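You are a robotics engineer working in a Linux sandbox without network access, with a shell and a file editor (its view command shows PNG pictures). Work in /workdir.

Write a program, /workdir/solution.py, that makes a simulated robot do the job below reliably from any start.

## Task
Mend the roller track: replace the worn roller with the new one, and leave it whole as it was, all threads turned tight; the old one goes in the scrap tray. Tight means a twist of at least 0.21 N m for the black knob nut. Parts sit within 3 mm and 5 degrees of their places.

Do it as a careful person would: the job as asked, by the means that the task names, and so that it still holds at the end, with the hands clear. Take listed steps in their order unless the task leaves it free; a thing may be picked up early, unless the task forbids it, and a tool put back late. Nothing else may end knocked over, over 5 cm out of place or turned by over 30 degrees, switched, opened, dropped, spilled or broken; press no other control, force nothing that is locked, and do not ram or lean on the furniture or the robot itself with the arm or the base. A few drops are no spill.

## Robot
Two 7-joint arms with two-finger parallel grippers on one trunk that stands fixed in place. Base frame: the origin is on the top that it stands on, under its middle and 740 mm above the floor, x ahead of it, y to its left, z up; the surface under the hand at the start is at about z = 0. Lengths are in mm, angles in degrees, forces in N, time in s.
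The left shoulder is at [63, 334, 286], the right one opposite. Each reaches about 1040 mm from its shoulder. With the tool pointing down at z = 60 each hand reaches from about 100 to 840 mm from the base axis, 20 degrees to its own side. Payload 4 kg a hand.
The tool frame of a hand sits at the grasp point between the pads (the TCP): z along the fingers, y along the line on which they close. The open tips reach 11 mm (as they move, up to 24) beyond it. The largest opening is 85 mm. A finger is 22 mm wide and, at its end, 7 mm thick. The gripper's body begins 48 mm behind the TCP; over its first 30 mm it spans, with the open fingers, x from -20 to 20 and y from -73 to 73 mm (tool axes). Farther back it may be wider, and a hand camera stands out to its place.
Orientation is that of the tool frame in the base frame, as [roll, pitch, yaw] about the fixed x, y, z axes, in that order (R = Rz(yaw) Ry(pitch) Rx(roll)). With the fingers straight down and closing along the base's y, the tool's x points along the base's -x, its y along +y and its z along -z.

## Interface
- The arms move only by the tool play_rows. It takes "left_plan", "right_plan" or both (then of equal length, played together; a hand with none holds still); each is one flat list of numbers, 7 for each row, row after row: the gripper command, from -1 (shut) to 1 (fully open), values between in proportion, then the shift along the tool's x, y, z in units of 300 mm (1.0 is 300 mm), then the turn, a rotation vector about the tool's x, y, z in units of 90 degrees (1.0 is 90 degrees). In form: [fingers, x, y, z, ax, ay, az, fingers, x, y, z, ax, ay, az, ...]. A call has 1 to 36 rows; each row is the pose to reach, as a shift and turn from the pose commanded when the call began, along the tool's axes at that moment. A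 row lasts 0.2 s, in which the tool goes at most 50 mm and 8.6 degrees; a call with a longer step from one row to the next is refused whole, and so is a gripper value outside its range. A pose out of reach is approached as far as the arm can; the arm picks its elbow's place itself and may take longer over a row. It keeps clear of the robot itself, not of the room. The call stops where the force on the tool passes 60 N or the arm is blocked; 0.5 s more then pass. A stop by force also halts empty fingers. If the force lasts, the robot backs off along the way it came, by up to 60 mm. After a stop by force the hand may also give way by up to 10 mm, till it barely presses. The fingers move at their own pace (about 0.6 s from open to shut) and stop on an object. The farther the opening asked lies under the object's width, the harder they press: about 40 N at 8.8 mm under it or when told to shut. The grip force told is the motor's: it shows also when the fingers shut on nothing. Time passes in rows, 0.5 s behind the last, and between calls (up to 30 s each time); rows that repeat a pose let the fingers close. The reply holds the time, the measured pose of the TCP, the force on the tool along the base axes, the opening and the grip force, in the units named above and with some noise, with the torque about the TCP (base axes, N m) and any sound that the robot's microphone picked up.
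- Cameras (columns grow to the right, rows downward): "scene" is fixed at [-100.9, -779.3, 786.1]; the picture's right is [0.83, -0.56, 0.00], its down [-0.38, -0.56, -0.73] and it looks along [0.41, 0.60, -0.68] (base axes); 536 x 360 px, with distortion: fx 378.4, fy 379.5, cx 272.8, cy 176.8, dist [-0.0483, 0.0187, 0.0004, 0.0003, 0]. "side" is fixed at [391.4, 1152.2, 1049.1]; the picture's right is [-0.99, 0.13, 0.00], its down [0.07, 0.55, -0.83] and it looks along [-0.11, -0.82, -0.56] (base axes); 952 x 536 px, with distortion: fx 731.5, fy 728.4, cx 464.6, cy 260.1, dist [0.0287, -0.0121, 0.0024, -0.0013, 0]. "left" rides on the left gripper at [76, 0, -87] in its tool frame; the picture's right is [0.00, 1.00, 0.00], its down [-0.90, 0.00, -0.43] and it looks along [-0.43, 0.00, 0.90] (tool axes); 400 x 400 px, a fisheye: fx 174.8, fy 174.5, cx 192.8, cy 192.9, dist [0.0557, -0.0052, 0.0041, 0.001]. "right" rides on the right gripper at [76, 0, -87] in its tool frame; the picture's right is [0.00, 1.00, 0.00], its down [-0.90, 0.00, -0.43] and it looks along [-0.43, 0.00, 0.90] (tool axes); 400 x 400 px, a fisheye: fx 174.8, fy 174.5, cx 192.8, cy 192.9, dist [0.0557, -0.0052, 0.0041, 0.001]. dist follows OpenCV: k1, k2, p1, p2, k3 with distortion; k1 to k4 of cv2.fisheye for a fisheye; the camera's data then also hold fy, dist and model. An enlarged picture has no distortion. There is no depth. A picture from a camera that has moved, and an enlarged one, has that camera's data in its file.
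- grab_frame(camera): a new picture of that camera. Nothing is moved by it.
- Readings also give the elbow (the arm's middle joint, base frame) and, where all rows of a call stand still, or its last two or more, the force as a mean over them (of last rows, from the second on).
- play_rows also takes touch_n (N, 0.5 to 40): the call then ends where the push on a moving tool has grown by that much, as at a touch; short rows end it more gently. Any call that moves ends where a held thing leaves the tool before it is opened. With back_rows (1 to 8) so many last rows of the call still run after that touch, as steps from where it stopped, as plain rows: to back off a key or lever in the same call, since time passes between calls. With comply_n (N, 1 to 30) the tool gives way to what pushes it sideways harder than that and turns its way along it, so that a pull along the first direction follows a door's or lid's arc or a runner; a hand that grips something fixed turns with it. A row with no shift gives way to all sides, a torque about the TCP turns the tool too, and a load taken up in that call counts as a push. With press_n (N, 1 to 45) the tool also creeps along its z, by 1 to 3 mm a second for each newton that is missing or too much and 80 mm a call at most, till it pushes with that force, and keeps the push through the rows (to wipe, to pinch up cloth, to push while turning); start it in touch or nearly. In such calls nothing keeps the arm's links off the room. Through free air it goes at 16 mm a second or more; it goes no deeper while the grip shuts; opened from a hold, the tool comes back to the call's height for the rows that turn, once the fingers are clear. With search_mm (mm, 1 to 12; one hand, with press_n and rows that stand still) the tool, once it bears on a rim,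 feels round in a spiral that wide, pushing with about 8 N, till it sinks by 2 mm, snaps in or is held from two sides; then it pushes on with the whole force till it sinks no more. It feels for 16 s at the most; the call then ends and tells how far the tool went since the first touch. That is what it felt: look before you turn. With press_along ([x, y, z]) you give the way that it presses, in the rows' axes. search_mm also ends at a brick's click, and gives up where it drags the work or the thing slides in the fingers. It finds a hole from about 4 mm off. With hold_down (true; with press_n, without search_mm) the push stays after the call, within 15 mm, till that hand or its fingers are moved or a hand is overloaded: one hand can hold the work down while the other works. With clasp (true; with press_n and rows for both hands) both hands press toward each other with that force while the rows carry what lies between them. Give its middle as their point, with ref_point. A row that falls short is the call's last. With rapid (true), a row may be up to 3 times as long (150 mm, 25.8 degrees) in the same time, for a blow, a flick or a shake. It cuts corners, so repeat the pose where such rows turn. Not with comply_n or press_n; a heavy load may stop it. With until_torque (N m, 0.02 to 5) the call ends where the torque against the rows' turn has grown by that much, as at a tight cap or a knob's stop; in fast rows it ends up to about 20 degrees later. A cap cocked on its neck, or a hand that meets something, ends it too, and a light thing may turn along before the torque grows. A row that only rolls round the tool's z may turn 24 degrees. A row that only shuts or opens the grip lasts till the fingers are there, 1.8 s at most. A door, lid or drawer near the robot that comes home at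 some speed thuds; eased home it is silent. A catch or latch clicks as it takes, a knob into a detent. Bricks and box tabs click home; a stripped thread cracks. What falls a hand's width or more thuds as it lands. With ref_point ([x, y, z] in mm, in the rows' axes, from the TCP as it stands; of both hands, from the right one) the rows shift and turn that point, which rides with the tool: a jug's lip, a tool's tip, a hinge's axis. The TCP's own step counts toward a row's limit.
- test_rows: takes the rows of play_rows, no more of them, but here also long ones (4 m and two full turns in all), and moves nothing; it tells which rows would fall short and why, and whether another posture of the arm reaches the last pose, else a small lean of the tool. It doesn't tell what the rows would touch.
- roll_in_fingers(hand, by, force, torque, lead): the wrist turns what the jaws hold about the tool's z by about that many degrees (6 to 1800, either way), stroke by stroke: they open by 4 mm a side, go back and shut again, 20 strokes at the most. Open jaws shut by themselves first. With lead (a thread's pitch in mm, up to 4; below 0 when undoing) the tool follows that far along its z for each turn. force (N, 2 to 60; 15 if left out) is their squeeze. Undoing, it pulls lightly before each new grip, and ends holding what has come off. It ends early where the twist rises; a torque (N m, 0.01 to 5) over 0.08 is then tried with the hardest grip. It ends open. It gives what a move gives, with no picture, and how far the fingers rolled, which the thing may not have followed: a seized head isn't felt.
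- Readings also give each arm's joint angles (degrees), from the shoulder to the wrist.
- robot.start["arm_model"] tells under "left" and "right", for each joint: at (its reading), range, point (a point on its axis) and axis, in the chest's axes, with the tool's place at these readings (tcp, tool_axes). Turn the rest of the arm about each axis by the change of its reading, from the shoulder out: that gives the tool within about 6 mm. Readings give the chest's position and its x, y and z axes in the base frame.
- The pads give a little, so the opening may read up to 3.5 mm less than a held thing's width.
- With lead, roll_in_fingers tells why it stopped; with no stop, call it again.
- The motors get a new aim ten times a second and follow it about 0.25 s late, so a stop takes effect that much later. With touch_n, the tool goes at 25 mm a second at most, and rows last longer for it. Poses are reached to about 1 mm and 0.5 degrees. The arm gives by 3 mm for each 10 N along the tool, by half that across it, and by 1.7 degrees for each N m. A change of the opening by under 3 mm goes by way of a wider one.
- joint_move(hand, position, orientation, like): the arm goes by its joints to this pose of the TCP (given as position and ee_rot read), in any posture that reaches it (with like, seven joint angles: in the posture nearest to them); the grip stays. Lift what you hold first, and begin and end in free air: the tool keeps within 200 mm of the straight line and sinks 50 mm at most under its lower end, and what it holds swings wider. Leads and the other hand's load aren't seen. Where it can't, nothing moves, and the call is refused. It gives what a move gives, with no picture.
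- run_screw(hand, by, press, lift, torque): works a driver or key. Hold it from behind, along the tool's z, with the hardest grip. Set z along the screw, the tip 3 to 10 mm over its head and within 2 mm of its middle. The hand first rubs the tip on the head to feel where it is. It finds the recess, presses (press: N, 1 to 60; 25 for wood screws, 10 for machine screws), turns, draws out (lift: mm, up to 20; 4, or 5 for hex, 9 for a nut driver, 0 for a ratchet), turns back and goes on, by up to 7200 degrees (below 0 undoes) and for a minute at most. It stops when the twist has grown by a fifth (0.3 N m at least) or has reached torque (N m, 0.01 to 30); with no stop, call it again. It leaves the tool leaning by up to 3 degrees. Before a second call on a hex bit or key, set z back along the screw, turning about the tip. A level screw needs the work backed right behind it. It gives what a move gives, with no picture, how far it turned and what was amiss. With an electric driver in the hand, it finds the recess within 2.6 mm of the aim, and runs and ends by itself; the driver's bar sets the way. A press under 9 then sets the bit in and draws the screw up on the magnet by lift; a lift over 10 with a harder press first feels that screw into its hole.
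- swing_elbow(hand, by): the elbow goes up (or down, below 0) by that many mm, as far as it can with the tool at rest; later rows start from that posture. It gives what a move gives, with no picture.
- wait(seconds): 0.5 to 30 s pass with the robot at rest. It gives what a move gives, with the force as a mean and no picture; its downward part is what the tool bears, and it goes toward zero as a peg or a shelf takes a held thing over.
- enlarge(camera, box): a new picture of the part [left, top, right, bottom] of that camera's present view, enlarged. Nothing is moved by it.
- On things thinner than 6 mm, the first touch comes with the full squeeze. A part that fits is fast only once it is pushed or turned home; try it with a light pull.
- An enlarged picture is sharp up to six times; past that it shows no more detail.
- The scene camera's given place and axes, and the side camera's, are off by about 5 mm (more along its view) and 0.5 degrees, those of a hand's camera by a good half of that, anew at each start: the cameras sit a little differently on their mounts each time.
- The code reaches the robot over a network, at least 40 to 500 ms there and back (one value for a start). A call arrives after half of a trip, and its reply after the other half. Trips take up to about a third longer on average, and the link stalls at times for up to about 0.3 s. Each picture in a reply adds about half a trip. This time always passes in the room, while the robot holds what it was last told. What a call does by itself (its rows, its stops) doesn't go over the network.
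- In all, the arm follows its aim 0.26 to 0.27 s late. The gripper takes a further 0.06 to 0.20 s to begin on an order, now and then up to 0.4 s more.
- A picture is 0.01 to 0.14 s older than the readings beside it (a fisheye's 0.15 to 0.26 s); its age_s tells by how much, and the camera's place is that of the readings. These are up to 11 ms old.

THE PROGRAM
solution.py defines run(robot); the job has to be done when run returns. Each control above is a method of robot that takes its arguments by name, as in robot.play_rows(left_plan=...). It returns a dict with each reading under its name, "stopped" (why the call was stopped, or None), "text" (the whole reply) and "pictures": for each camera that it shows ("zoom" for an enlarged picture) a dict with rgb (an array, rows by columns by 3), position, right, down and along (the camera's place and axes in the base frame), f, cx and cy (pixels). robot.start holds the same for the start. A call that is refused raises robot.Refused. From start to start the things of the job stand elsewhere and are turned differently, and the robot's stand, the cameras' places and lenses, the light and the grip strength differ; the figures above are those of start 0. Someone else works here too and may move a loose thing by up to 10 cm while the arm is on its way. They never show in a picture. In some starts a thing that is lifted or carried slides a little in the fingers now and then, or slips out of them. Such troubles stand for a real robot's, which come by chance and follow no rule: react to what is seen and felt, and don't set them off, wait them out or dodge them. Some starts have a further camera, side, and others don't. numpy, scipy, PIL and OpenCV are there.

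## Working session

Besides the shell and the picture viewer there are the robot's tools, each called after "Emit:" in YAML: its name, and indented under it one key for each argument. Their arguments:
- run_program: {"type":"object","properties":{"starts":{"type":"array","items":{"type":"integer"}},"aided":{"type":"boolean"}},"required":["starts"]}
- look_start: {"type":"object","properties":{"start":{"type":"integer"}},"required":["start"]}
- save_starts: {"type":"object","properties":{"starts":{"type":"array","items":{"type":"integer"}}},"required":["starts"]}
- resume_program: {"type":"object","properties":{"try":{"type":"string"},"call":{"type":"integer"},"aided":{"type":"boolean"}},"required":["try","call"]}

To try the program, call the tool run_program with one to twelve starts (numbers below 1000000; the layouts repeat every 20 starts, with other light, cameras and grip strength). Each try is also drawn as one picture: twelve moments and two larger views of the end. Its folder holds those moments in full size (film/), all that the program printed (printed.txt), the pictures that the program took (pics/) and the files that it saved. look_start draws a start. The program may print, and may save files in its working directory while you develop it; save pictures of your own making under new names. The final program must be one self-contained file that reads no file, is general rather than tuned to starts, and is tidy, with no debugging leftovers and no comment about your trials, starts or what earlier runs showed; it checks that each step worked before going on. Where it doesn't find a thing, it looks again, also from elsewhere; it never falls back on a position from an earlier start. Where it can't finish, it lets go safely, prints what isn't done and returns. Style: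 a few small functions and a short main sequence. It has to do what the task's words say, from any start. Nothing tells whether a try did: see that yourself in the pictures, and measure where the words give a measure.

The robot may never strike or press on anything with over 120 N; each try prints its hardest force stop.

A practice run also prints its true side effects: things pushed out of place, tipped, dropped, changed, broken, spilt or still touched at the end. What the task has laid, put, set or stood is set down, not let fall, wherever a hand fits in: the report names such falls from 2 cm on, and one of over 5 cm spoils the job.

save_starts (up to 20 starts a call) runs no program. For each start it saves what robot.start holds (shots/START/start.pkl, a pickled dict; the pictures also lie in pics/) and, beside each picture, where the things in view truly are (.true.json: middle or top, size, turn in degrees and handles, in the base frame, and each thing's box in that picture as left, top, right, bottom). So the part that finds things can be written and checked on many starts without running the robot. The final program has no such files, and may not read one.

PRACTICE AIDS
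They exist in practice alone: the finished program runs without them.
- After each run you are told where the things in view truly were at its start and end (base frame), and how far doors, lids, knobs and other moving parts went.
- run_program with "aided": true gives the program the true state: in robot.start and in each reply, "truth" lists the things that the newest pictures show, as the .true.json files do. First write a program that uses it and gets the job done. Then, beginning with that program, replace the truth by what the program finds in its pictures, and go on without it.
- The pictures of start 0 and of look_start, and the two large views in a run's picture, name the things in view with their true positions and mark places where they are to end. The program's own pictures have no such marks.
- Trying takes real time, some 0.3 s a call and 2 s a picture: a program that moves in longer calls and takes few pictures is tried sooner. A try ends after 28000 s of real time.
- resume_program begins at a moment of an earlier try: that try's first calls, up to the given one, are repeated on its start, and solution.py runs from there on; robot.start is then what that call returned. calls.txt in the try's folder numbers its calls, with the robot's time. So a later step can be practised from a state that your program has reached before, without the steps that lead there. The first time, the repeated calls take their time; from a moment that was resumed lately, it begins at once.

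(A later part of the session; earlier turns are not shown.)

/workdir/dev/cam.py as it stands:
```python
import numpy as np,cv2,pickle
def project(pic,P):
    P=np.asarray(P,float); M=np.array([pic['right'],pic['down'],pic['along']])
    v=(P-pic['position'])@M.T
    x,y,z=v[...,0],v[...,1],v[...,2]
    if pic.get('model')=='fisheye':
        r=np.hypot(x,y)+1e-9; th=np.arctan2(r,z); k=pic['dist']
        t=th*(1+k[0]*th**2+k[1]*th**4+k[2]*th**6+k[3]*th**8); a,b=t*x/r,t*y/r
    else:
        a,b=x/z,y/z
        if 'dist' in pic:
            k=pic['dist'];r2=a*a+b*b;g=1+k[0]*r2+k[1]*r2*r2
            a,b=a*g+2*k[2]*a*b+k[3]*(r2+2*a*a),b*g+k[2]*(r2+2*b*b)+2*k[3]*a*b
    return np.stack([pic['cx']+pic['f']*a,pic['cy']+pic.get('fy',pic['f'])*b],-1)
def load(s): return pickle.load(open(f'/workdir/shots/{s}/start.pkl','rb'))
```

View /workdir/dev/m.png

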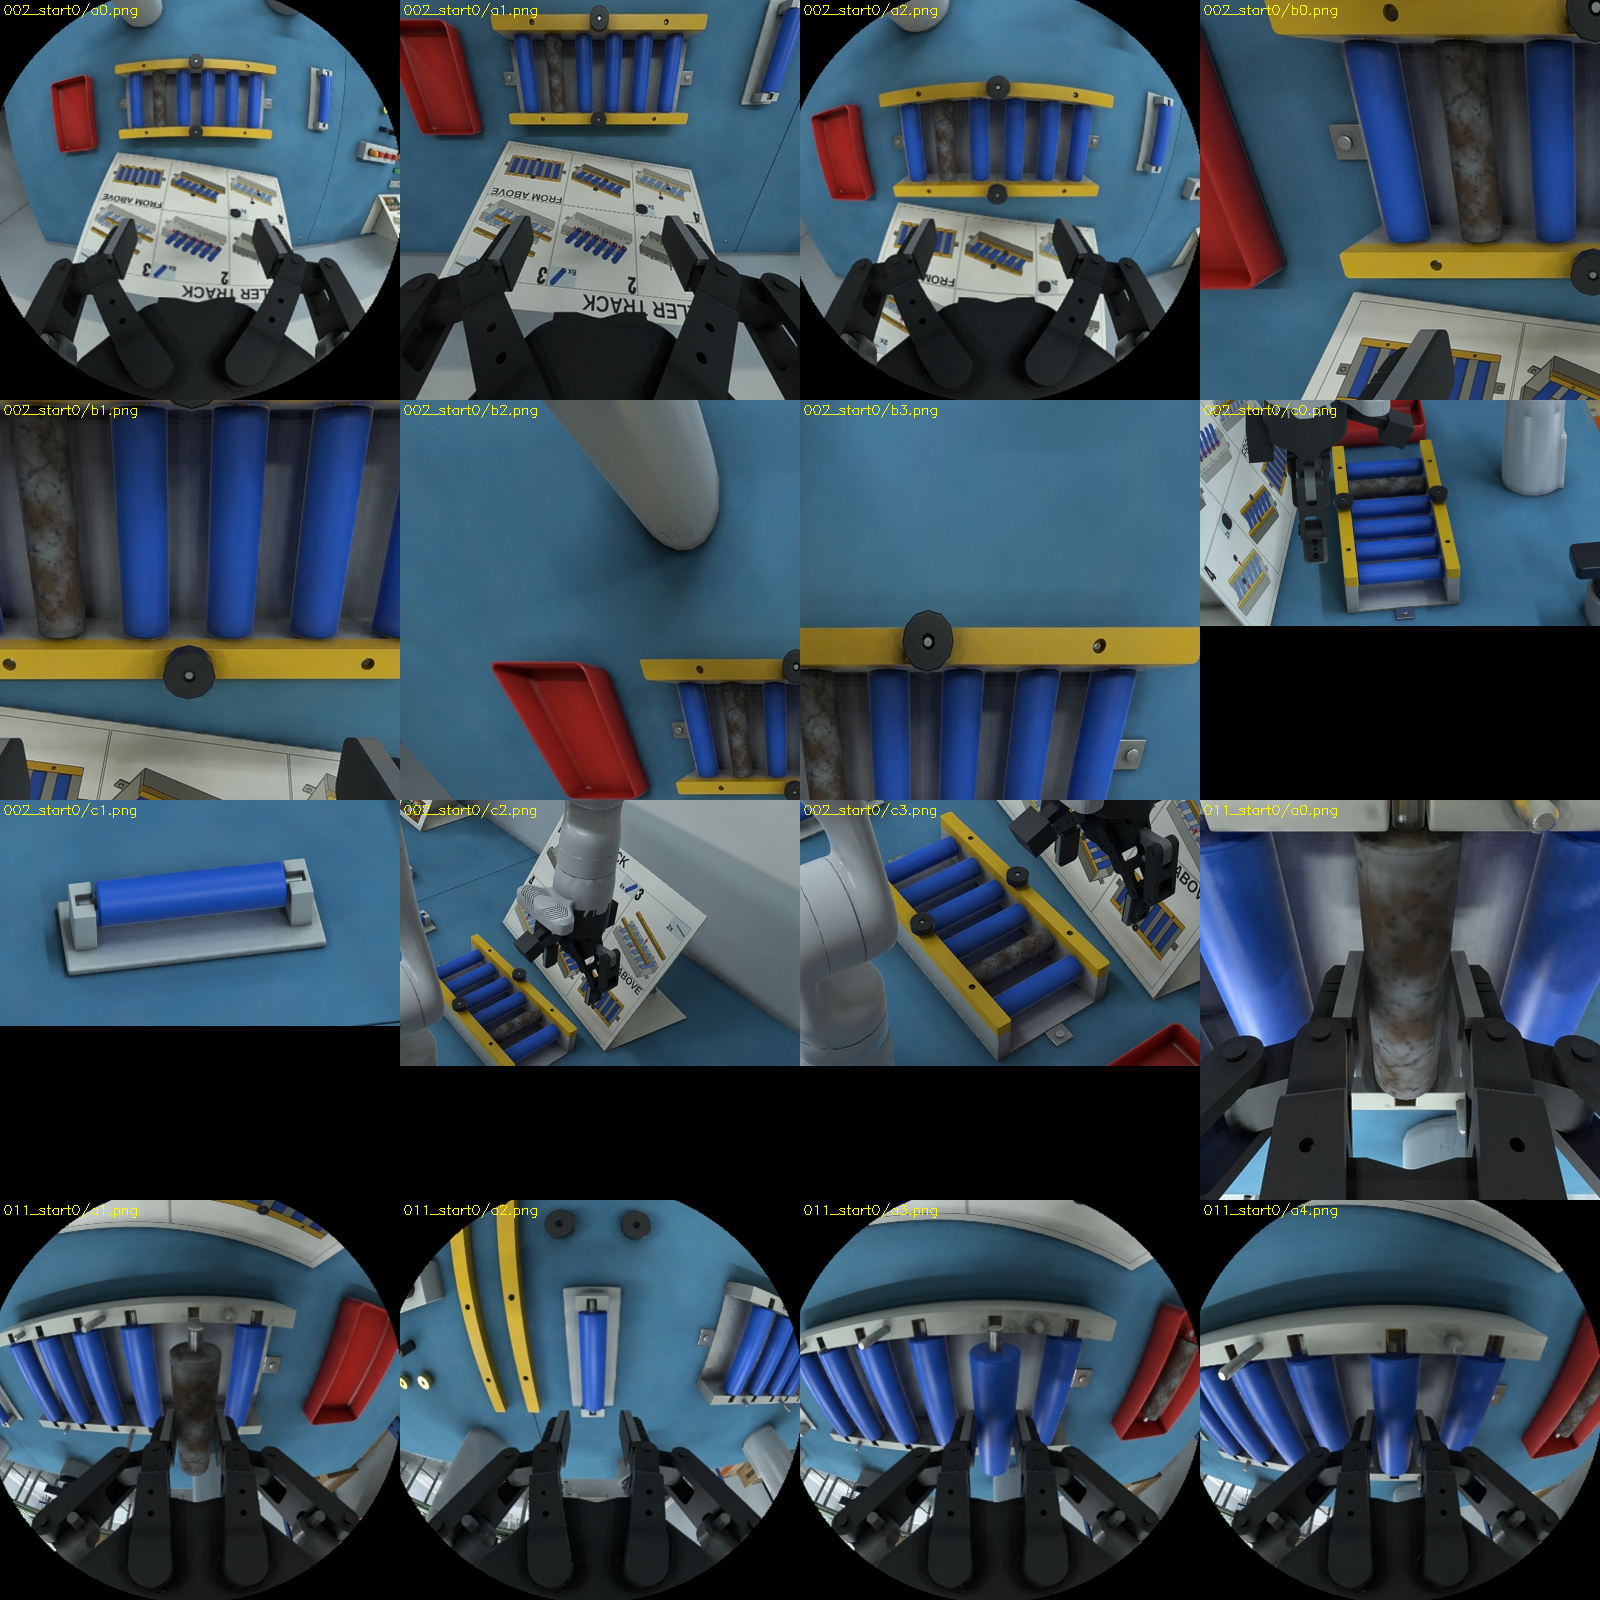

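```bash
cd /workdir && python3 -c "
import sys; sys.path.insert(0,'dev')
from cam import load
import numpy as np, json
d=load(0); print(json.dumps(d['arm_model']['right'])); print(json.dumps(d['arm_model']['left'])); print([k for k in d]); print({k:(v if k!='rgb' else v.shape) for k,v in d['pictures']['right'].items()})
for s in range(20):
    d=load(s); o=[]
    for n,sy in (('left',330),('right',-330)):
        p=d[n+'_position']; o.append((round(np.degrees(np.arctan2(p[1]-sy,p[0]-60))),d[n+'_ee_rot'][2],[round(j) for j in d[n+'_joint angles']]))
    print(s,o)
"; cat runs/010_start0/solution.py | tail -50; cat runs/007_start0/solution.py | tail -30; tail -30 runs/007_start0/printed.txt
```

```text
{"at": [3.64, 14.85, 40.24, 92.95, -9.83, 75.8, -141.92], "range": [[-175.0, 175.0], [-126.0, 126.0], [-175.0, 175.0], [2.0, 145.0], [-175.0, 175.0], [-117.0, 117.0], [-175.0, 175.0]], "point": [[60.0, -330.0, -128.3], [60.3, -335.4, 0.0], [114.5, -338.3, 203.4], [172.0, -329.8, 405.7], [334.7, -449.3, 353.5], [415.7, -512.5, 327.6], [415.8, -512.4, 160.1]], "axis": [[0.0, 0.0, 1.0], [-0.0635, 0.998, 0.0], [-0.2557, -0.0163, -0.9666], [0.5747, 0.8014, -0.1655], [-0.7632, 0.5979, 0.2451], [0.6167, 0.7872, 0.0], [-0.0001, 0.0001, 1.0]], "slides": [false, false, false, false, false, false, false], "tcp": [415.8, -512.4, 18.1], "tool_axes": [[-1.0, -0.0001, -0.0001], [-0.0001, 1.0, -0.0001], [0.0001, -0.0001, -1.0]]}
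{"at": [35.18, 31.8, -12.38, 50.94, 6.55, 97.8, 135.14], "range": [[-175.0, 175.0], [-126.0, 126.0], [-175.0, 175.0], [2.0, 145.0], [-175.0, 175.0], [-117.0, 117.0], [-175.0, 175.0]], "point": [[60.0, 330.0, -128.3], [63.1, 334.4, 0.0], [157.4, 275.7, 178.8], [243.5, 207.4, 358.3], [385.3, 57.3, 387.4], [459.6, -16.8, 401.8], [459.5, -16.9, 234.3]], "axis": [[0.0, 0.0, -1.0], [0.5762, 0.8173, 0.0], [0.4307, -0.3037, 0.8499], [0.7117, 0.6933, -0.113], [0.7023, -0.6988, 0.1359], [0.7053, 0.7089, 0.0001], [0.0002, 0.0, -1.0]], "slides": [false, false, false, false, false, false, false], "tcp": [459.5, -16.9, 92.3], "tool_axes": [[-1.0, 0.0, -0.0002], [0.0, 1.0, 0.0], [0.0002, 0.0, -1.0]]}
['stopped', 'text', 'time_s', 'left_position', 'left_ee_rot', 'left_contact_force', 'left_ft_torque', 'left_finger_gap', 'left_grasp_force', 'left_joint angles', 'left_elbow', 'right_position', 'right_ee_rot', 'right_contact_force', 'right_ft_torque', 'right_finger_gap', 'right_grasp_force', 'right_joint angles', 'right_elbow', 'chest position', 'chest axes', 'pictures', 'arm_model']
{'position': array([ 339.1, -512.6,  390.8]), 'right': array([ 7.e-04,  1.e+00, -8.e-04]), 'down': array([ 9.022e-01, -2.000e-04,  4.312e-01]), 'along': array([ 0.4312, -0.001 , -0.9022]), 'f': 174.8, 'cx': 192.8, 'cy': 192.9, 'fy': 174.5, 'dist': array([ 0.0557, -0.0052,  0.0041,  0.001 ]), 'model': 'fisheye', 'age_s': 0.225, 'rgb': (400, 400, 3)}
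0 [(-41, 180.0, [35, 32, -12, 51, 7, 98, 135]), (-27, -180.0, [4, 15, 40, 93, -10, 76, -142])]
1 [(-43, -180.0, [44, 34, 3, 46, -2, 100, 138]), (-26, -180.0, [7, 10, 40, 99, -7, 74, -146])]
2 [(-23, -180.0, [2, 13, -27, 87, 6, 81, 151]), (20, 179.9, [-22, 20, -56, 99, 18, 70, 141])]
3 [(-35, -180.0, [33, 24, -4, 64, 2, 92, 144]), (-1, 179.9, [120, -42, 79, 100, 41, 90, 135])]
4 [(-37, 180.0, [33, 45, -11, 44, 8, 92, 139]), (-33, -180.0, [-17, 26, 25, 81, -11, 75, -138])]
5 [(-42, -180.0, [45, 32, 7, 51, -4, 97, 141]), (-25, 180.0, [2, 17, 39, 81, -10, 86, -144])]
6 [(-15, 180.0, [-14, 27, -44, 82, 19, 79, 149]), (17, -180.0, [-38, 20, -78, 86, 19, 89, 141])]
7 [(-43, 180.0, [37, 35, -14, 46, 8, 100, 133]), (-33, -180.0, [-14, 18, 28, 83, -8, 81, -138])]
8 [(-36, -180.0, [31, 43, -12, 46, 8, 91, 140]), (-28, 180.0, [0, 12, 37, 85, -7, 85, -144])]
9 [(-45, -180.0, [46, 36, 4, 42, -2, 102, 136]), (-25, 180.0, [8, 8, 39, 86, -5, 87, -149])]
10 [(-47, -180.0, [42, 38, -10, 49, 6, 93, 130]), (-32, -180.0, [-5, 8, 33, 89, -4, 85, -142])]
11 [(-52, 180.0, [53, 27, 2, 65, -1, 88, 128]), (-38, 180.0, [-24, 24, 23, 76, -9, 82, -134])]
12 [(-44, 180.0, [47, 35, 8, 48, -5, 98, 139]), (-34, -180.0, [-16, 18, 26, 81, -8, 83, -138])]
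13 [(-35, -180.0, [31, 42, -12, 45, 8, 94, 141]), (-28, -180.0, [2, 14, 38, 95, -9, 74, -142])]
14 [(-47, -180.0, [42, 38, -10, 50, 6, 92, 130]), (-30, 180.0, [-2, 4, 30, 96, -2, 80, -147])]
15 [(-26, 180.0, [1, 18, -34, 85, 10, 80, 144]), (24, -180.0, [-5, 18, -40, 86, 11, 80, 144])]
16 [(-30, 180.0, [18, 37, -25, 56, 15, 90, 141]), (-4, 179.9, [115, -39, 76, 97, 38, 93, 139])]
17 [(-45, 180.0, [47, 37, 4, 41, -2, 102, 136]), (-35, -180.0, [-20, 24, 22, 83, -9, 75, -137])]
18 [(-19, 180.0, [-9, 13, -34, 98, 7, 72, 153]), (38, 180.0, [21, 11, -21, 83, 4, 87, 139])]
19 [(-44, -180.0, [45, 35, 3, 45, -2, 100, 137]), (-18, 180.0, [29, 16, 64, 84, -15, 89, -146])]
    t=A.robot.test_rows(**{A.name+'_plan':[float(v) for r in rows for v in r]})['text']
    m=re.search(r'short: row ([\d, ]+)',t)
    return ([int(v)-1 for v in m.group(1).replace(',',' ').split()] if m else []),t
def undo(L,K,h=-90,S=280):
    L.grip=G(38)
    L.move([K[0],K[1],130],frame(h)); 
    L.move([K[0],K[1],88],hold=1)
    L.play(roll(G(38),0,S/2)); L.show('pre')
    rows=[[-1,0,0,0,0,0,0]]+roll(-1,0,-S)+[[-1,0,0,-5/300,0,0,-S/90]]*2
    L.play(rows); L.show('first')
    for i in range(10):
        d=5-S/360
        rows=[[-1,0,0,d/300,0,0,0],[G(38),0,0,d/300,0,0,0]]+roll(G(38),0,S,d)+[[-1,0,0,d/300,0,0,S/90]]+roll(-1,S,0,d)+[[-1,0,0,(d-5)/300,0,0,0]]*2
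        L.play(rows)
        if L.cp[2]-L.p[2]<1.5: break
    L.show(f'undo {i}')
    L.move(L.cp+[0,0,20],step=10)
    L.play(roll(-1,0,S/2)); L.show('mid')
def things(A,name):
    r=A.robot.grab_frame(camera=A.name)
    return [(t['name'],t.get('centre'),t['yaw'],t.get('tilt')) for t in r['truth'] if name in t['name']]
def put(L,xy,z,gap,R=None):
    L.move([*xy,L.cp[2]],R,step=30); L.move([*xy,z+8],hold=1)
    L.move([*xy,z-6],touch_n=3); L.show('put')
    L.fingers(gap); L.move([*xy,130])
def run(robot):
    L=Arm(robot,'left');R=Arm(robot,'right'); L.show()
    L.wait(2); print(L.r['text'])
    put(L,[400,70],25,40)
    undo(L,[222,-210])
    put(L,[400,140],25,40)
    zoom(L,[400,140,10],40,'a0')
    for x,y in ((358,190),(222,250)):
        L.grip=G(32)
        L.move([x,-210,130],frame(-90),hold=1)
        zoom(L,[x,-210,62],33,f'b{x}')
        L.move([x,-210,74],hold=1); L.show('at rail')
        L.fingers(0); L.show('grip')
        L.move([x,-210,94],step=5); L.show('lift')
        L.move([x,-210,120],step=15,hold=1); L.show('lift')
        L.wait(2); print(L.r['left_mean force'],L.T)
        save(f'c{x}',robot.grab_frame(camera='left')['pictures']['left'])
        L.move([290,60,120]); 
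        put(L,[330,y],28,32,frame(0))
        print(things(L,'rail'))
    L.move([290,-200,200],frame(-90),hold=1)
    zoom(L,[222,-285,46],20,'d0')
    zoom(L,[358,-285,46],20,'d1')
    zoom(L,[358,-210,46],20,'d2')
    L.move([330,100,330],frame(-45))
        s.r=s.robot.wait(seconds=t)
def save(name,pic):
    cv2.imwrite(name+'.png',pic['rgb'][:,:,::-1]); pickle.dump(pic,open(name+'.pkl','wb'))
def fish(d,k):
    r=np.hypot(d[0],d[1]); th=np.arctan2(r,d[2])
    t=th*(1+k[0]*th**2+k[1]*th**4+k[2]*th**6+k[3]*th**8)
    return t*d[0]/r,t*d[1]/r
def zoom(A,P,h,name,show='knob'):
    pic=A.robot.start['pictures'].get(A.name) or dict(dist=[0.0557,-0.0052,0.0041,0.001],f=174.8,fy=174.5,cx=192.8,cy=192.9)
    d=A.R.T@(np.array(P,float)-A.p)-[76,0,-87]
    d=np.array([[0,1,0],[-.9023,0,-.4311],[-.4311,0,.9023]])@d
    a,b=fish(d,pic['dist']); u,v=pic['cx']+pic['f']*a,pic['cy']+pic['fy']*b
    r=A.robot.enlarge(camera=A.name,box=[int(u-h),int(v-h),int(u+h),int(v+h)])
    save(name,r['pictures']['zoom'])
    print(name,[ (t['name'],t.get('centre'),t['yaw'],t.get('tilt')) for t in r.get('truth',[]) if show in t['name']])
def roll(g,a0,a1,dz=0,step=23.5):
    n=int(np.ceil(abs(a1-a0)/step))
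    return [[g,0,0,dz/300,0,0,(a0+(a1-a0)*k/n)/90] for k in range(1,n+1)]
def G(gap): return gap/42.5-1
def run(robot):
    L=Arm(robot,'left');R=Arm(robot,'right')
    K=np.array([358,-210,70.])
    L.play([[G(38),0,0,0,0,0,0]]+roll(G(38),0,-200)); L.show()
    L.fingers(0); L.show()
    L.wait(1); L.show()
    for i in range(40):
        L.play([[-1,0,0,0,0,0,4/90]]*4); L.show(f'{4*i+4}')
        if abs(L.T[2])>0.9: break
    zoom(L,K+[0,0,5],33,'a4')
    print(L.r['text'])
136 t 270.7 [356.7, -210.4, 85.9] [-179.9, -0.1, -161.2] F [1.2, -2.9, -1.4] T [0.06, -0.02, 0.36] gap 27.1 39.7 J [69, 54, 17, 64, -16, 64, 110]  
140 t 272.4 [357.2, -210.2, 85.8] [-179.9, 0.0, -165.1] F [-0.1, -2.3, -0.5] T [-0.29, 0.0, 0.44] gap 27.8 39.4 J [68, 53, 16, 65, -14, 64, 113]  
144 t 274.1 [357.5, -210.0, 85.9] [-179.7, 0.0, -169.3] F [1.2, -4.3, 1.3] T [0.17, 0.08, 0.39] gap 27.8 40.0 J [68, 53, 15, 65, -14, 63, 117]  
148 t 275.9 [358.2, -209.9, 86.1] [-180.0, 0.0, -173.6] F [2.4, -4.1, -0.2] T [0.09, -0.04, 0.21] gap 28.1 39.7 J [67, 53, 14, 64, -12, 64, 120]  
152 t 277.6 [357.9, -209.9, 86.1] [-179.9, 0.1, -177.3] F [1.4, -3.1, 0.3] T [-0.04, 0.08, 0.13] gap 28.1 40.1 J [67, 53, 13, 65, -11, 63, 123]  
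156 t 279.4 [357.0, -209.8, 85.9] [-179.9, 0.1, 178.6] F [1.3, -3.7, 0.0] T [-0.09, 0.01, 0.1] gap 27.8 40.0 J [66, 53, 12, 65, -10, 63, 127]  
160 t 281.1 [357.0, -209.7, 85.9] [-179.7, 0.1, 174.1] F [-0.3, -4.1, 2.2] T [0.36, 0.15, 0.1] gap 27.2 39.9 J [66, 53, 10, 65, -9, 63, 131]  
a4 [('black knob nut', [222.0, -210.0, 70.0], -90.0, 0), ('black knob nut', [358.0, -210.0, 69.0], 140.0, 0)]
time_s: 281.1
left_position: [357.0, -209.7, 85.9]
left_ee_rot: [-179.7, 0.1, 174.1]
left_contact_force: [-0.3, -4.1, 2.2]
left_mean force: [-0.28, -3.21, 0.9]
left_ft_torque: [0.36, 0.15, 0.1]
left_finger_gap: 27.2
left_grasp_force: 39.9
left_joint angles: [65.8, 52.9, 10.4, 64.8, -9.4, 62.8, 130.7]
left_elbow: [203.9, 28.1, 541.4]
right_position: [415.9, -512.4, 303.9]
right_ee_rot: [-180.0, 0.0, -180.0]
right_contact_force: [-0.5, -0.8, -0.1]
right_mean force: [0.1, 0.01, 0.13]
right_ft_torque: [0.01, 0.01, -0.01]
right_finger_gap: 85.5
right_grasp_force: 0.0
right_joint angles: [3.6, 14.8, 40.2, 93.0, -9.8, 75.8, -141.9]
right_elbow: [173.5, -329.1, 689.3]
left joints allow a turn about the tool's z of: [70.0, -330.0]
chest position: [-0.1, -0.2, 286.0]
chest axes: [[1.0, 0.0, 0.0], [0.0, 1.0, 0.0], [0.0, 0.0, 1.0]]
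```

```bash
mkdir -p /workdir/dev/src && cd /workdir && cat > dev/src/motion0.py <<'EOF'
import itertools
import re
import time

import cv2
import numpy as np
from scipy.spatial.transform import Rotation


def frame(position=(0, 0, 0), yaw=0.0, pitch=0.0, roll=0.0):
    pose = np.eye(4)
    pose[:3, :3] = Rotation.from_euler("ZYX", [yaw, pitch, roll], degrees=True).as_matrix()
    pose[:3, 3] = position
    return pose


def motion(vector):
    pose = frame(vector[:3])
    pose[:3, :3] = Rotation.from_rotvec(vector[3:], degrees=True).as_matrix()
    return pose


def vector_of(pose):
    return np.r_[pose[:3, 3], Rotation.from_matrix(pose[:3, :3]).as_rotvec(degrees=True)]


def carried(pose, points):
    return np.asarray(points, float) @ pose[:3, :3].T + pose[:3, 3]


def raised(pose, height):
    return frame((0, 0, height)) @ pose


def wrap(angle):
    return (angle + 180) % 360 - 180


inverse = np.linalg.inv
DOWN = frame(roll=180)
TIP = 23.5


def grip(depth, heading=0.0, lean=0.0, offset=0.0):
    s = np.sin(np.radians(lean))
    return frame(yaw=heading) @ frame((offset - 10 * s, 0, 11 * abs(s) - depth), pitch=lean) @ frame((0, 0, TIP)) @ DOWN


class Arm:
    def __init__(self, robot, side):
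        self.robot, self.side, self.reading = robot, side, robot.start
        self.shoulder = np.array([60, 330 if side == "left" else -330, 285.0])
        self.aim, self.settled, self.opening = self.pose, 1, 85.0

    def read(self, name):
        return np.array(self.reading[f"{self.side}_{name}"], float)

    @property
    def pose(self):
        return frame(self.read("position"), *self.read("ee_rot")[::-1])

    def azimuth(self, pose):
        x, y, _ = carried(pose, (0, 0, -310)) - self.shoulder
        return np.degrees(np.arctan2(y, x))

    def coordinates(self, pose):
        angles = Rotation.from_matrix((pose @ DOWN)[:3, :3]).as_euler("ZYX", degrees=True)
        angles[0] = self.azimuth(pose) + wrap(angles[0] - self.azimuth(pose))
        return np.r_[pose[:3, 3], angles]

    def way(self, start, goal, step=40, turn=8):
        a, b = self.coordinates(start), self.coordinates(goal)
        count = int(max(np.linalg.norm((b - a)[:3]) / step, np.abs(b - a)[3:].sum() / turn)) + 1
        return [frame(c[:3], *c[3:]) @ DOWN for c in np.linspace(a, b, count + 1)[1:]]

    def plan(self, rows):
        rows = (np.array(rows, float) - [42.5, 0, 0, 0, 0, 0, 0]) / [42.5, 300, 300, 300, 90, 90, 90]
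        return {f"{self.side}_plan": rows.round(6).ravel().tolist()}

    def rows(self, poses, openings):
        rows, turn = [], np.zeros(3)
        for pose, opening in zip(poses, openings):
            step = vector_of(inverse(self.aim) @ pose)
            other = step[3:] * (1 - 360 / max(np.linalg.norm(step[3:]), 1e-6))
            turn = min(step[3:], other, key=lambda v: np.linalg.norm(v - turn))
            rows.append([opening, *step[:3], *turn])
        return rows

    def follow(self, poses, openings=None, **options):
        openings = [self.opening] * len(poses) if openings is None else openings
        for k in range(0, len(poses), 36):
            part = poses[k:k + 36]
            self.reading = self.robot.play_rows(**self.plan(self.rows(part, openings[k:k + 36])), **options)
            self.aim, self.opening = part[-1], openings[k + len(part) - 1]
            if self.reading["stopped"] or "press_n" in options:
                self.aim, self.settled = self.pose, 1
                return not self.reading["stopped"]
        return True

    def move(self, *goals, step=40, **options):
        poses = [self.aim]
        for goal in goals:
            poses += self.way(poses[-1], goal, step)
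        return self.follow(poses[1:] + poses[-1:], **options)

    def settle(self):
        self.settled += 1
        error = vector_of(inverse(self.aim) @ self.pose)
        self.aim = self.aim @ motion(error / self.settled)

    def fingers(self, opening):
        self.follow([self.aim], [opening])

    def reaches(self, poses):
        self.text = self.robot.test_rows(**self.plan(self.rows(poses, [self.opening] * len(poses))))["text"]
        return "every row is in reach" in self.text

    def comfortable(self, pose):
        span = np.linalg.norm(carried(pose, (0, 0, -310)) - self.shoulder)
        return 248 < span < 720 and abs(self.coordinates(pose)[3] - self.azimuth(pose)) < 150

    def unfold(self, pose):
        sign = 1 if self.side == "right" else -1
        azimuth, heading = self.azimuth(pose), self.coordinates(pose)[3]
        like = [sign * azimuth, 10, 0, 95, 0, 75, sign * (heading - azimuth)]
        self.reading = self.robot.joint_move(
            hand=self.side, position=pose[:3, 3].tolist(), like=like,
            orientation=Rotation.from_matrix(pose[:3, :3]).as_euler("xyz", degrees=True).tolist())
        self.aim, self.settled = pose, 9

    def show(self, tag=""):
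        r, n = self.reading, self.side
        print(tag, 't', r['time_s'], self.coordinates(self.pose).round(1), 'lag', (self.aim - self.pose)[:3, 3].round(1), 'F', r[n + '_contact_force'], 'T', r[n + '_ft_torque'], 'gap', r[n + '_finger_gap'], r[n + '_grasp_force'], 'J', [round(j) for j in r[n + '_joint angles']], (r.get('stopped') or '')[:40], r.get('sound') or '')
EOF
cat dev/src/motion0.py > solution.py; cat >> solution.py <<'EOF'

def sweep(arm, start, centre, angle):
    straight = start[2, 2] < -0.9995
    count = int(abs(angle) / (23.5 if straight else 8.4)) + 1
    angles = np.linspace(0, angle, count + 1)[1:]
    if straight:
        return [start @ frame(yaw=-a) for a in angles]
    return [frame(centre, a) @ frame(-centre) @ start for a in angles]

def knob_window(arm, seat):
    radial = arm.azimuth(seat @ DOWN)
    for lean in (0, 10, 15, 20, 25, 30, 35):
        half = max([h for h in range(0, 141, 5) if all(arm.comfortable(seat @ grip(5, radial + a, lean)) for a in (-h, 0, h))], default=0)
        if lean: half = min(half, 66)
        if half >= 55:
            ok = arm.reaches([seat @ grip(5, radial + a, lean) for a in np.r_[np.linspace(0, half, 6), np.linspace(half, -half, 11)]])
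            print('window', lean, half, ok, '' if ok else arm.text[:300])
            if ok: return radial, half, lean

def run(robot):
    t0 = time.time(); print('wall', time.strftime('%H:%M:%S'))
    left, arm = Arm(robot, 'left'), Arm(robot, 'right')
    K = np.array(min([t['centre'] for t in robot.start['truth'] if t['name'] == 'black knob nut'], key=lambda c: c[0]), float); K[2] = 69.5
    for a in (left, arm): a.follow(a.way(a.aim, raised(a.aim, 380 - a.aim[2, 3])))
    left.unfold(frame((160, 680, 400), 75) @ DOWN); left.show('park')
    arm.unfold(frame((K[0] + 100, K[1], 330), 0) @ DOWN); arm.show('ready')
    seat = frame(K)
    radial, half, lean = knob_window(arm, seat)
    start = seat @ grip(5, radial - half, lean)
    arm.opening = 38
    arm.move(raised(start, 40)); arm.show('hover')
    arm.move(start, step=15); arm.show('at')
    S = 2 * half
    for i in range(30):
        fwd = sweep(arm, start, K, S); pull = raised(fwd[-1], 5)
        back = ([start] + fwd)[::-1] if i else []
        arm.follow(back + [start] + fwd + [pull] * 2, [38] * len(back) + [0] * (len(fwd) + 3))
        arm.show(f'undo{i}')
        if (arm.aim - arm.pose)[2, 3] < 1.5: break
        start = raised(start, S / 360)
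    top = arm.aim
    arm.move(raised(top, 25), step=10); arm.show('up')
    print([(t['centre'], t['yaw'], t['tilt']) for t in robot.grab_frame(camera='right')['truth'] if 'knob' in t['name']])
    arm.move(raised(top, -12), touch_n=4); arm.show('touch')
    arm.fingers(38)
    start = raised(seat @ grip(5, radial + half, lean), 5.5)
    arm.move(start)
    for i in range(30):
        fwd = sweep(arm, start, K, -S)
        ok = arm.follow([start] + fwd, [24] * (len(fwd) + 1), until_torque=0.1)
        arm.show(f'screw{i}')
        arm.fingers(38)
        start = raised(start, -S / 360)
        if not ok and (i + 1) * S > 1800: break
        arm.move(start)
    start = seat @ grip(5, radial + half, lean)
    arm.move(start); arm.fingers(0); arm.show('hard')
    for k in range(1, 20):
        arm.follow([frame(K, -4 * k) @ frame(-K) @ start] * 3); arm.show(f'tight{4 * k}')
        if abs(arm.read('ft_torque')[2]) > 0.4: break
    arm.fingers(38); arm.move(raised(arm.aim, 100))
    print('wall', time.strftime('%H:%M:%S'), time.time() - t0)
EOF
```

```text
(no output)
```

Emit:
run_program:
  starts: [14,9,0]
  aided: true

```text
start 14: the program ran to its end; ended at 356 s after 106 calls; force stops 0; side effects: none; picture: runs/014_start14/film.png
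truly, at the start (base frame, mm): roller middle [240.0, -185.0, 36.0], turned -90.0 degrees; roller middle [240.0, -235.0, 36.0], turned -90.0 degrees; roller middle [240.0, -285.0, 36.0], turned -90.0 degrees; roller middle [240.0, -335.0, 36.0], turned -90.0 degrees; roller middle [338.0, -43.0, 28.0], turned -97.0 degrees; roller middle [240.0, -435.0, 36.0], turned -90.0 degrees; guide rail middle [172.0, -310.0, 54.0], turned -90.0 degrees; guide rail middle [308.0, -310.0, 54.0], turned -90.0 degrees; black knob nut middle [172.0, -310.0, 70.0], turned -90.0 degrees; black knob nut middle [308.0, -310.0, 70.0], turned -90.0 degrees; worn roller middle [240.0, -385.0, 36.0], turned -90.0 degrees; scrap tray top [250.0, -610.0, 4.0], turned -90.0 degrees; roller rest middle [338.0, -43.0, 17.0], turned -97.0 degrees; leaflet middle [498.0, -330.0, 133.0], turned -91.0 degrees; scrap tray middle [250.0, -610.0, 18.0], turned -90.0 degrees; signal lamp middle [320.0, 220.0, 45.0], turned -90.0 degrees
truly, at the end (base frame, mm): roller middle [240.0, -185.0, 36.0], turned -90.0 degrees; roller middle [240.0, -235.0, 36.0], turned -90.0 degrees; roller middle [240.0, -285.0, 36.0], turned -90.0 degrees; roller middle [240.0, -335.0, 36.0], turned -90.0 degrees; roller middle [338.0, -43.0, 28.0], turned -97.0 degrees; roller middle [240.0, -435.0, 36.0], turned -90.0 degrees; guide rail middle [172.0, -310.0, 54.0], turned -90.0 degrees; guide rail middle [308.0, -310.0, 54.0], turned -90.0 degrees; black knob nut middle [172.0, -310.0, 70.0], turned 92.0 degrees; black knob nut middle [308.0, -310.0, 70.0], turned -90.0 degrees; worn roller middle [240.0, -385.0, 36.0], turned -90.0 degrees; scrap tray top [250.0, -610.0, 4.0], turned -90.0 degrees; leaflet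 middle [498.0, -330.0, 133.0], turned -91.0 degrees; scrap tray middle [250.0, -610.0, 18.0], turned -90.0 degrees; roller rest middle [338.0, -43.0, 17.0], turned -97.0 degrees; yellow cell nest middle [225.0, 842.0, 6.0], turned -90.0 degrees
e+02 -3.054e+02  9.050e+01  4.210e+01  3.020e+01  3.000e-01] lag [-0.1 -0.1 -0.1] F [0.1, -0.7, 0.2] T [0.01, -0.02, -0.04] gap 27.7 47.3 J [21, 27, -10, 139, 14, 45, -1]  
tight32 t 341.0 [ 1.774e+02 -3.057e+02  9.050e+01  3.830e+01  3.020e+01  3.000e-01] lag [-0.1 -0.1 -0.1] F [-0.5, -0.4, 0.1] T [-0.01, -0.01, -0.03] gap 27.7 46.5 J [19, 27, -9, 138, 13, 45, -1]  
tight36 t 342.2 [ 1.777e+02 -3.061e+02  9.050e+01  3.430e+01  3.010e+01  2.000e-01] lag [-0.1 -0.1 -0.1] F [0.0, -0.5, 0.1] T [0.01, 0.05, -0.01] gap 27.7 46.2 J [17, 27, -9, 138, 11, 46, -2]  
tight40 t 343.4 [ 1.781e+02 -3.066e+02  9.030e+01  3.040e+01  3.010e+01  2.000e-01] lag [-0.3 -0.   0.1] F [-1.1, 3.6, -0.3] T [0.0, -0.04, -0.01] gap 27.7 47.3 J [16, 27, -8, 138, 10, 46, -2]  
tight44 t 344.6 [ 1.783e+02 -3.070e+02  9.030e+01  2.640e+01  3.010e+01  2.000e-01] lag [-0.2 -0.   0.1] F [-0.2, -0.6, 0.4] T [-0.02, 0.01, -0.01] gap 27.7 47.1 J [14, 27, -7, 138, 8, 46, -2]  
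tight48 t 345.8 [ 178.4 -307.5   90.1   22.3   30.2    0.4] lag [-0.1  0.   0.3] F [-2.2, 1.9, 0.2] T [0.02, 0.03, 0.01] gap 27.7 47.1 J [12, 27, -6, 137, 6, 46, -2]  
tight52 t 346.9 [ 1.785e+02 -3.078e+02  9.000e+01  1.830e+01  3.020e+01  1.000e-01] lag [-0.1 -0.1  0.4] F [0.8, -1.4, -0.2] T [0.2, 0.15, -0.03] gap 27.7 46.7 J [10, 27, -6, 137, 5, 46, -2]  
tight56 t 348.1 [ 1.787e+02 -3.082e+02  9.010e+01  1.440e+01  3.030e+01  2.000e-01] lag [-0.2 -0.2  0.3] F [-1.5, -3.0, 0.7] T [0.04, -0.01, -0.01] gap 27.7 47.3 J [8, 27, -5, 137, 4, 46, -2]  
tight60 t 349.3 [ 1.788e+02 -3.089e+02  9.010e+01  1.050e+01  3.010e+01  3.000e-01] lag [-0.2  0.1  0.3] F [-1.9, -3.0, 0.2] T [0.18, 0.11, 0.01] gap 27.7 46.8 J [6, 27, -4, 137, 2, 46, -2]  
tight64 t 350.5 [ 1.789e+02 -3.093e+02  9.000e+01  6.500e+00  3.010e+01  2.000e-01] lag [-0.2  0.   0.4] F [-0.8, -0.4, -0.7] T [-0.01, 0.01, -0.03] gap 27.7 47.0 J [5, 27, -3, 137, 1, 46, -2]  
tight68 t 351.7 [ 1.791e+02 -3.098e+02  9.010e+01  2.400e+00  3.010e+01  2.000e-01] lag [-0.4  0.1  0.3] F [-1.9, -0.8, 1.0] T [0.18, 0.03, 0.07] gap 27.7 46.6 J [3, 27, -3, 137, -1, 46, -2]  
tight72 t 352.9 [ 1.790e+02 -3.103e+02  9.010e+01 -1.800e+00  3.000e+01  2.000e-01] lag [-0.3  0.1  0.3] F [-1.2, -1.4, 0.5] T [0.21, 0.07, -0.03] gap 27.7 46.9 J [1, 27, -2, 138, -2, 45, -3]  
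tight76 t 354.0 [ 1.79e+02 -3.11e+02  9.00e+01 -5.80e+00  3.00e+01  3.00e-01] lag [-0.3  0.3  0.4] F [0.2, -1.6, 0.7] T [0.01, 0.0, 0.0] gap 27.7 47.1 J [-1, 27, -1, 138, -4, 45, -3]  
wall 17:44:54 495.7770130634308

start 9: the program ran to its end; ended at 371 s after 103 calls; force stops 0; side effects: none; picture: runs/014_start9/film.png
truly, at the start (base frame, mm): roller middle [240.0, -285.0, 36.0], turned -90.0 degrees; roller middle [240.0, -335.0, 36.0], turned -90.0 degrees; roller middle [240.0, -385.0, 36.0], turned -90.0 degrees; roller middle [240.0, -435.0, 36.0], turned -90.0 degrees; roller middle [146.0, -110.0, 28.0], turned -98.0 degrees; roller middle [240.0, -535.0, 36.0], turned -90.0 degrees; guide rail middle [172.0, -410.0, 54.0], turned -90.0 degrees; guide rail middle [308.0, -410.0, 54.0], turned -90.0 degrees; black knob nut middle [172.0, -410.0, 70.0], turned -90.0 degrees; black knob nut middle [308.0, -410.0, 70.0], turned -90.0 degrees; worn roller middle [240.0, -485.0, 36.0], turned -90.0 degrees; scrap tray top [250.0, -710.0, 4.0], turned -90.0 degrees; leaflet middle [468.0, -377.0, 133.0], turned -95.0 degrees; signal lamp middle [320.0, 120.0, 45.0], turned -90.0 degrees; contact head middle [320.0, 170.0, 29.0], turned -90.0 degrees
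truly, at the end (base frame, mm): roller middle [240.0, -285.0, 36.0], turned -90.0 degrees; roller middle [240.0, -335.0, 36.0], turned -90.0 degrees; roller middle [240.0, -385.0, 36.0], turned -90.0 degrees; roller middle [240.0, -435.0, 36.0], turned -90.0 degrees; roller middle [146.0, -110.0, 28.0], turned -98.0 degrees; roller middle [240.0, -535.0, 36.0], turned -90.0 degrees; guide rail middle [172.0, -410.0, 54.0], turned -90.0 degrees; guide rail middle [308.0, -410.0, 54.0], turned -90.0 degrees; black knob nut middle [172.0, -410.0, 70.0], turned 91.0 degrees; black knob nut middle [308.0, -410.0, 70.0], turned -90.0 degrees; worn roller middle [240.0, -485.0, 36.0], turned -90.0 degrees; scrap tray top [250.0, -710.0, 4.0], turned -90.0 degrees; leaflet middle [468.0, -377.0, 133.0], turned -95.0 degrees; scrap tray middle [250.0, -710.0, 18.0], turned -90.0 degrees; roller rest middle [146.0, -109.0, 17.0], turned -98.0 degrees; yellow cell nest middle [225.0, 742.0, 6.0], turned -90.0 degrees
.106e+02  8.980e+01 -3.400e+00  2.510e+01  2.000e-01] lag [0.6 0.2 0.6] F [-1.7, 2.0, -2.5] T [-0.05, 0.03, 0.02] gap 27.4 43.9 J [-17, 24, 4, 139, 8, 42, 10]  
tight32 t 351.6 [ 1.770e+02 -4.106e+02  8.960e+01 -7.300e+00  2.510e+01  1.000e-01] lag [ 0.7 -0.1  0.8] F [-1.7, 2.6, 0.5] T [-0.16, -0.01, 0.02] gap 27.4 44.1 J [-18, 24, 4, 139, 7, 42, 9]  
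tight36 t 353.0 [ 177.  -410.9   89.6  -11.6   25.1   -0. ] lag [ 0.6 -0.2  0.8] F [-1.4, 2.9, -2.8] T [-0.06, -0.04, -0.01] gap 27.4 43.7 J [-20, 24, 5, 138, 5, 42, 9]  
tight40 t 354.4 [ 1.766e+02 -4.114e+02  8.960e+01 -1.550e+01  2.510e+01 -1.000e-01] lag [ 0.9 -0.1  0.8] F [-1.6, 2.1, -2.8] T [-0.06, -0.02, 0.01] gap 27.4 43.5 J [-21, 24, 6, 138, 4, 43, 8]  
tight44 t 355.8 [ 1.765e+02 -4.117e+02  8.960e+01 -1.940e+01  2.520e+01 -2.000e-01] lag [ 0.9 -0.2  0.8] F [-1.5, 2.9, -3.7] T [-0.1, -0.03, -0.05] gap 27.4 44.0 J [-22, 24, 7, 138, 2, 43, 8]  
tight48 t 357.1 [ 1.766e+02 -4.120e+02  8.950e+01 -2.360e+01  2.500e+01 -2.000e-01] lag [ 0.6 -0.3  0.9] F [-2.1, 1.3, -3.6] T [-0.04, -0.03, 0.0] gap 27.4 44.2 J [-24, 24, 7, 138, 1, 43, 7]  
tight52 t 358.5 [ 1.765e+02 -4.123e+02  8.940e+01 -2.780e+01  2.500e+01 -4.000e-01] lag [ 0.6 -0.3  1. ] F [-2.6, 2.7, -3.4] T [-0.05, 0.06, 0.03] gap 27.4 44.1 J [-25, 24, 8, 138, -1, 43, 6]  
tight56 t 359.9 [ 1.764e+02 -4.125e+02  8.950e+01 -3.140e+01  2.480e+01 -4.000e-01] lag [ 0.5 -0.5  0.9] F [-2.1, 3.4, -1.8] T [-0.11, 0.09, -0.03] gap 27.4 43.5 J [-26, 24, 9, 138, -2, 43, 6]  
tight60 t 361.3 [ 1.761e+02 -4.131e+02  8.970e+01 -3.570e+01  2.480e+01 -2.000e-01] lag [ 0.5 -0.2  0.7] F [0.2, 3.2, -3.3] T [-0.14, 0.09, -0.05] gap 27.4 44.2 J [-28, 24, 10, 138, -4, 43, 6]  
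tight64 t 362.7 [ 1.759e+02 -4.134e+02  8.970e+01 -3.970e+01  2.480e+01 -2.000e-01] lag [ 0.5 -0.2  0.7] F [0.5, 3.3, -3.3] T [-0.06, 0.02, -0.01] gap 27.4 44.5 J [-30, 24, 10, 138, -6, 43, 5]  
tight68 t 364.1 [ 1.757e+02 -4.136e+02  8.960e+01 -4.360e+01  2.480e+01 -3.000e-01] lag [ 0.4 -0.3  0.8] F [0.1, 3.2, -3.1] T [0.01, 0.01, -0.01] gap 27.4 44.1 J [-31, 24, 11, 138, -7, 43, 5]  
tight72 t 365.4 [ 1.755e+02 -4.138e+02  8.940e+01 -4.770e+01  2.480e+01 -3.000e-01] lag [ 0.4 -0.4  1. ] F [0.2, 3.2, -3.0] T [0.0, -0.01, 0.02] gap 27.4 44.0 J [-32, 24, 12, 138, -9, 44, 4]  
tight76 t 366.8 [ 1.752e+02 -4.140e+02  8.940e+01 -5.160e+01  2.480e+01 -3.000e-01] lag [ 0.3 -0.5  1. ] F [-0.6, 3.1, -2.9] T [-0.03, 0.07, 0.01] gap 27.4 43.7 J [-34, 24, 12, 138, -10, 44, 4]  
wall 17:45:14 516.1129853725433

start 0: the program ran to its end; ended at 377 s after 91 calls; force stops 0; side effects: none; picture: runs/014_start0/film.png
truly, at the start (base frame, mm): roller middle [290.0, -85.0, 36.0], turned -90.0 degrees; roller middle [290.0, -135.0, 36.0], turned -90.0 degrees; roller middle [290.0, -185.0, 36.0], turned -90.0 degrees; roller middle [290.0, -235.0, 36.0], turned -90.0 degrees; roller middle [256.0, 106.0, 28.0], turned -89.0 degrees; roller middle [290.0, -335.0, 36.0], turned -90.0 degrees; guide rail middle [222.0, -210.0, 54.0], turned -90.0 degrees; guide rail middle [358.0, -210.0, 54.0], turned -90.0 degrees; black knob nut middle [222.0, -210.0, 70.0], turned -90.0 degrees; black knob nut middle [358.0, -210.0, 70.0], turned -90.0 degrees; worn roller middle [290.0, -285.0, 36.0], turned -90.0 degrees; scrap tray top [300.0, -510.0, 4.0], turned -90.0 degrees; scrap tray middle [300.0, -510.0, 18.0], turned -90.0 degrees; leaflet middle [537.0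, -214.0, 133.0], turned -99.0 degrees; roller rest middle [256.0, 107.0, 17.0], turned -89.0 degrees
truly, at the end (base frame, mm): roller middle [290.0, -85.0, 36.0], turned -90.0 degrees; roller middle [290.0, -135.0, 36.0], turned -90.0 degrees; roller middle [290.0, -185.0, 36.0], turned -90.0 degrees; roller middle [290.0, -235.0, 36.0], turned -90.0 degrees; roller middle [256.0, 106.0, 28.0], turned -89.0 degrees; roller middle [290.0, -335.0, 36.0], turned -90.0 degrees; guide rail middle [222.0, -210.0, 54.0], turned -90.0 degrees; guide rail middle [358.0, -210.0, 54.0], turned -90.0 degrees; black knob nut middle [222.0, -210.0, 69.0], turned -22.0 degrees; black knob nut middle [358.0, -210.0, 70.0], turned -90.0 degrees; worn roller middle [290.0, -285.0, 36.0], turned -90.0 degrees; scrap tray top [300.0, -510.0, 4.0], turned -90.0 degrees; leaflet middle [537.0, -214.0, 133.0], turned -99.0 degrees; scrap tray middle [300.0, -510.0, 18.0], turned -90.0 degrees; roller rest middle [256.0, 107.0, 17.0], turned -89.0 degrees
, -40]  
screw13 t 324.7 [ 223.2 -210.9   90.3  -29.6   10.1    0.3] lag [ 0.8 -0.3 -0. ] F [-0.5, 5.6, 0.1] T [0.1, 0.04, 0.02] gap 26.0 7.8 J [19, 17, -5, 143, -15, 27, -40]  
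screw14 t 335.6 [ 223.2 -210.9   90.3  -29.5   10.     0.3] lag [ 0.8 -0.3 -0.4] F [-2.1, 4.1, 0.7] T [0.17, -0.03, 0.06] gap 26.1 8.5 J [19, 16, -5, 143, -15, 27, -40]  
screw15 t 346.5 [ 2.231e+02 -2.105e+02  9.030e+01 -2.950e+01  1.020e+01  2.000e-01] lag [ 0.9 -0.7 -0.7] F [-1.6, 4.3, 0.1] T [0.09, 0.02, 0.02] gap 26.1 7.6 J [20, 17, -4, 143, -15, 27, -39]  
screw16 t 355.6 [ 2.221e+02 -2.096e+02  8.970e+01  7.450e+01  9.900e+00 -2.000e-01] lag [0. 0. 0.] F [0.3, -1.4, -0.1] T [-0.05, -0.01, 0.01] gap 26.0 8.0 J [27, 20, -21, 140, 22, 33, 8] stopped in row 6 (right hand): the torqu 
hard t 360.4 [ 221.3 -207.2   89.5  102.6   10.     0. ] lag [ 0.2 -0.5  0.1] F [-1.8, 0.6, -0.2] T [0.02, 0.03, 0.0] gap 27.6 39.8 J [28, 19, -26, 142, 31, 31, 21]  
tight4 t 362.0 [ 2.215e+02 -2.072e+02  8.950e+01  9.860e+01  1.000e+01 -1.000e-01] lag [ 0.2 -0.5  0.1] F [1.0, -0.4, -0.9] T [0.0, 0.0, 0.06] gap 27.6 40.0 J [28, 19, -25, 142, 30, 31, 19]  
tight8 t 363.6 [ 2.216e+02 -2.072e+02  8.950e+01  9.460e+01  1.000e+01 -2.000e-01] lag [ 0.2 -0.5  0.1] F [0.2, 0.3, -0.8] T [0.06, -0.01, 0.11] gap 27.6 38.9 J [28, 19, -24, 141, 29, 32, 17]  
tight12 t 365.1 [ 2.218e+02 -2.072e+02  8.950e+01  9.070e+01  9.700e+00 -2.000e-01] lag [ 0.2 -0.5  0.1] F [-1.5, -0.5, -0.1] T [-0.01, -0.26, 0.13] gap 27.6 39.7 J [28, 19, -24, 141, 27, 32, 15]  
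tight16 t 366.7 [ 2.220e+02 -2.071e+02  8.940e+01  8.650e+01  1.010e+01 -2.000e-01] lag [ 0.1 -0.6  0.2] F [-0.8, -0.8, -0.9] T [0.02, 0.02, 0.11] gap 27.6 40.0 J [28, 20, -23, 140, 26, 32, 13]  
tight20 t 368.2 [ 2.222e+02 -2.072e+02  8.940e+01  8.280e+01  9.900e+00 -1.000e-01] lag [ 0.1 -0.5  0.2] F [-2.9, -0.6, 0.8] T [-0.12, -0.2, 0.28] gap 27.6 39.9 J [28, 20, -22, 140, 24, 32, 11]  
tight24 t 369.8 [ 2.225e+02 -2.073e+02  8.930e+01  7.870e+01  9.900e+00 -2.000e-01] lag [-0.  -0.4  0.3] F [-0.6, 0.2, 0.5] T [0.01, 0.11, 0.29] gap 27.9 39.7 J [28, 20, -22, 140, 23, 33, 9]  
tight28 t 371.4 [ 2.227e+02 -2.074e+02  8.930e+01  7.490e+01  9.900e+00 -1.000e-01] lag [-0.1 -0.3  0.3] F [1.2, -0.3, 0.0] T [0.0, 0.1, 0.1] gap 27.9 39.6 J [27, 20, -21, 139, 22, 33, 8]  
tight32 t 373.0 [ 223.  -207.2   89.3   70.9    9.9   -0. ] lag [-0.2 -0.6  0.3] F [-0.9, 0.9, -0.6] T [-0.04, 0.0, 0.45] gap 27.9 39.7 J [27, 20, -20, 139, 20, 33, 6]  
wall 17:45:15 516.1844615936279
```

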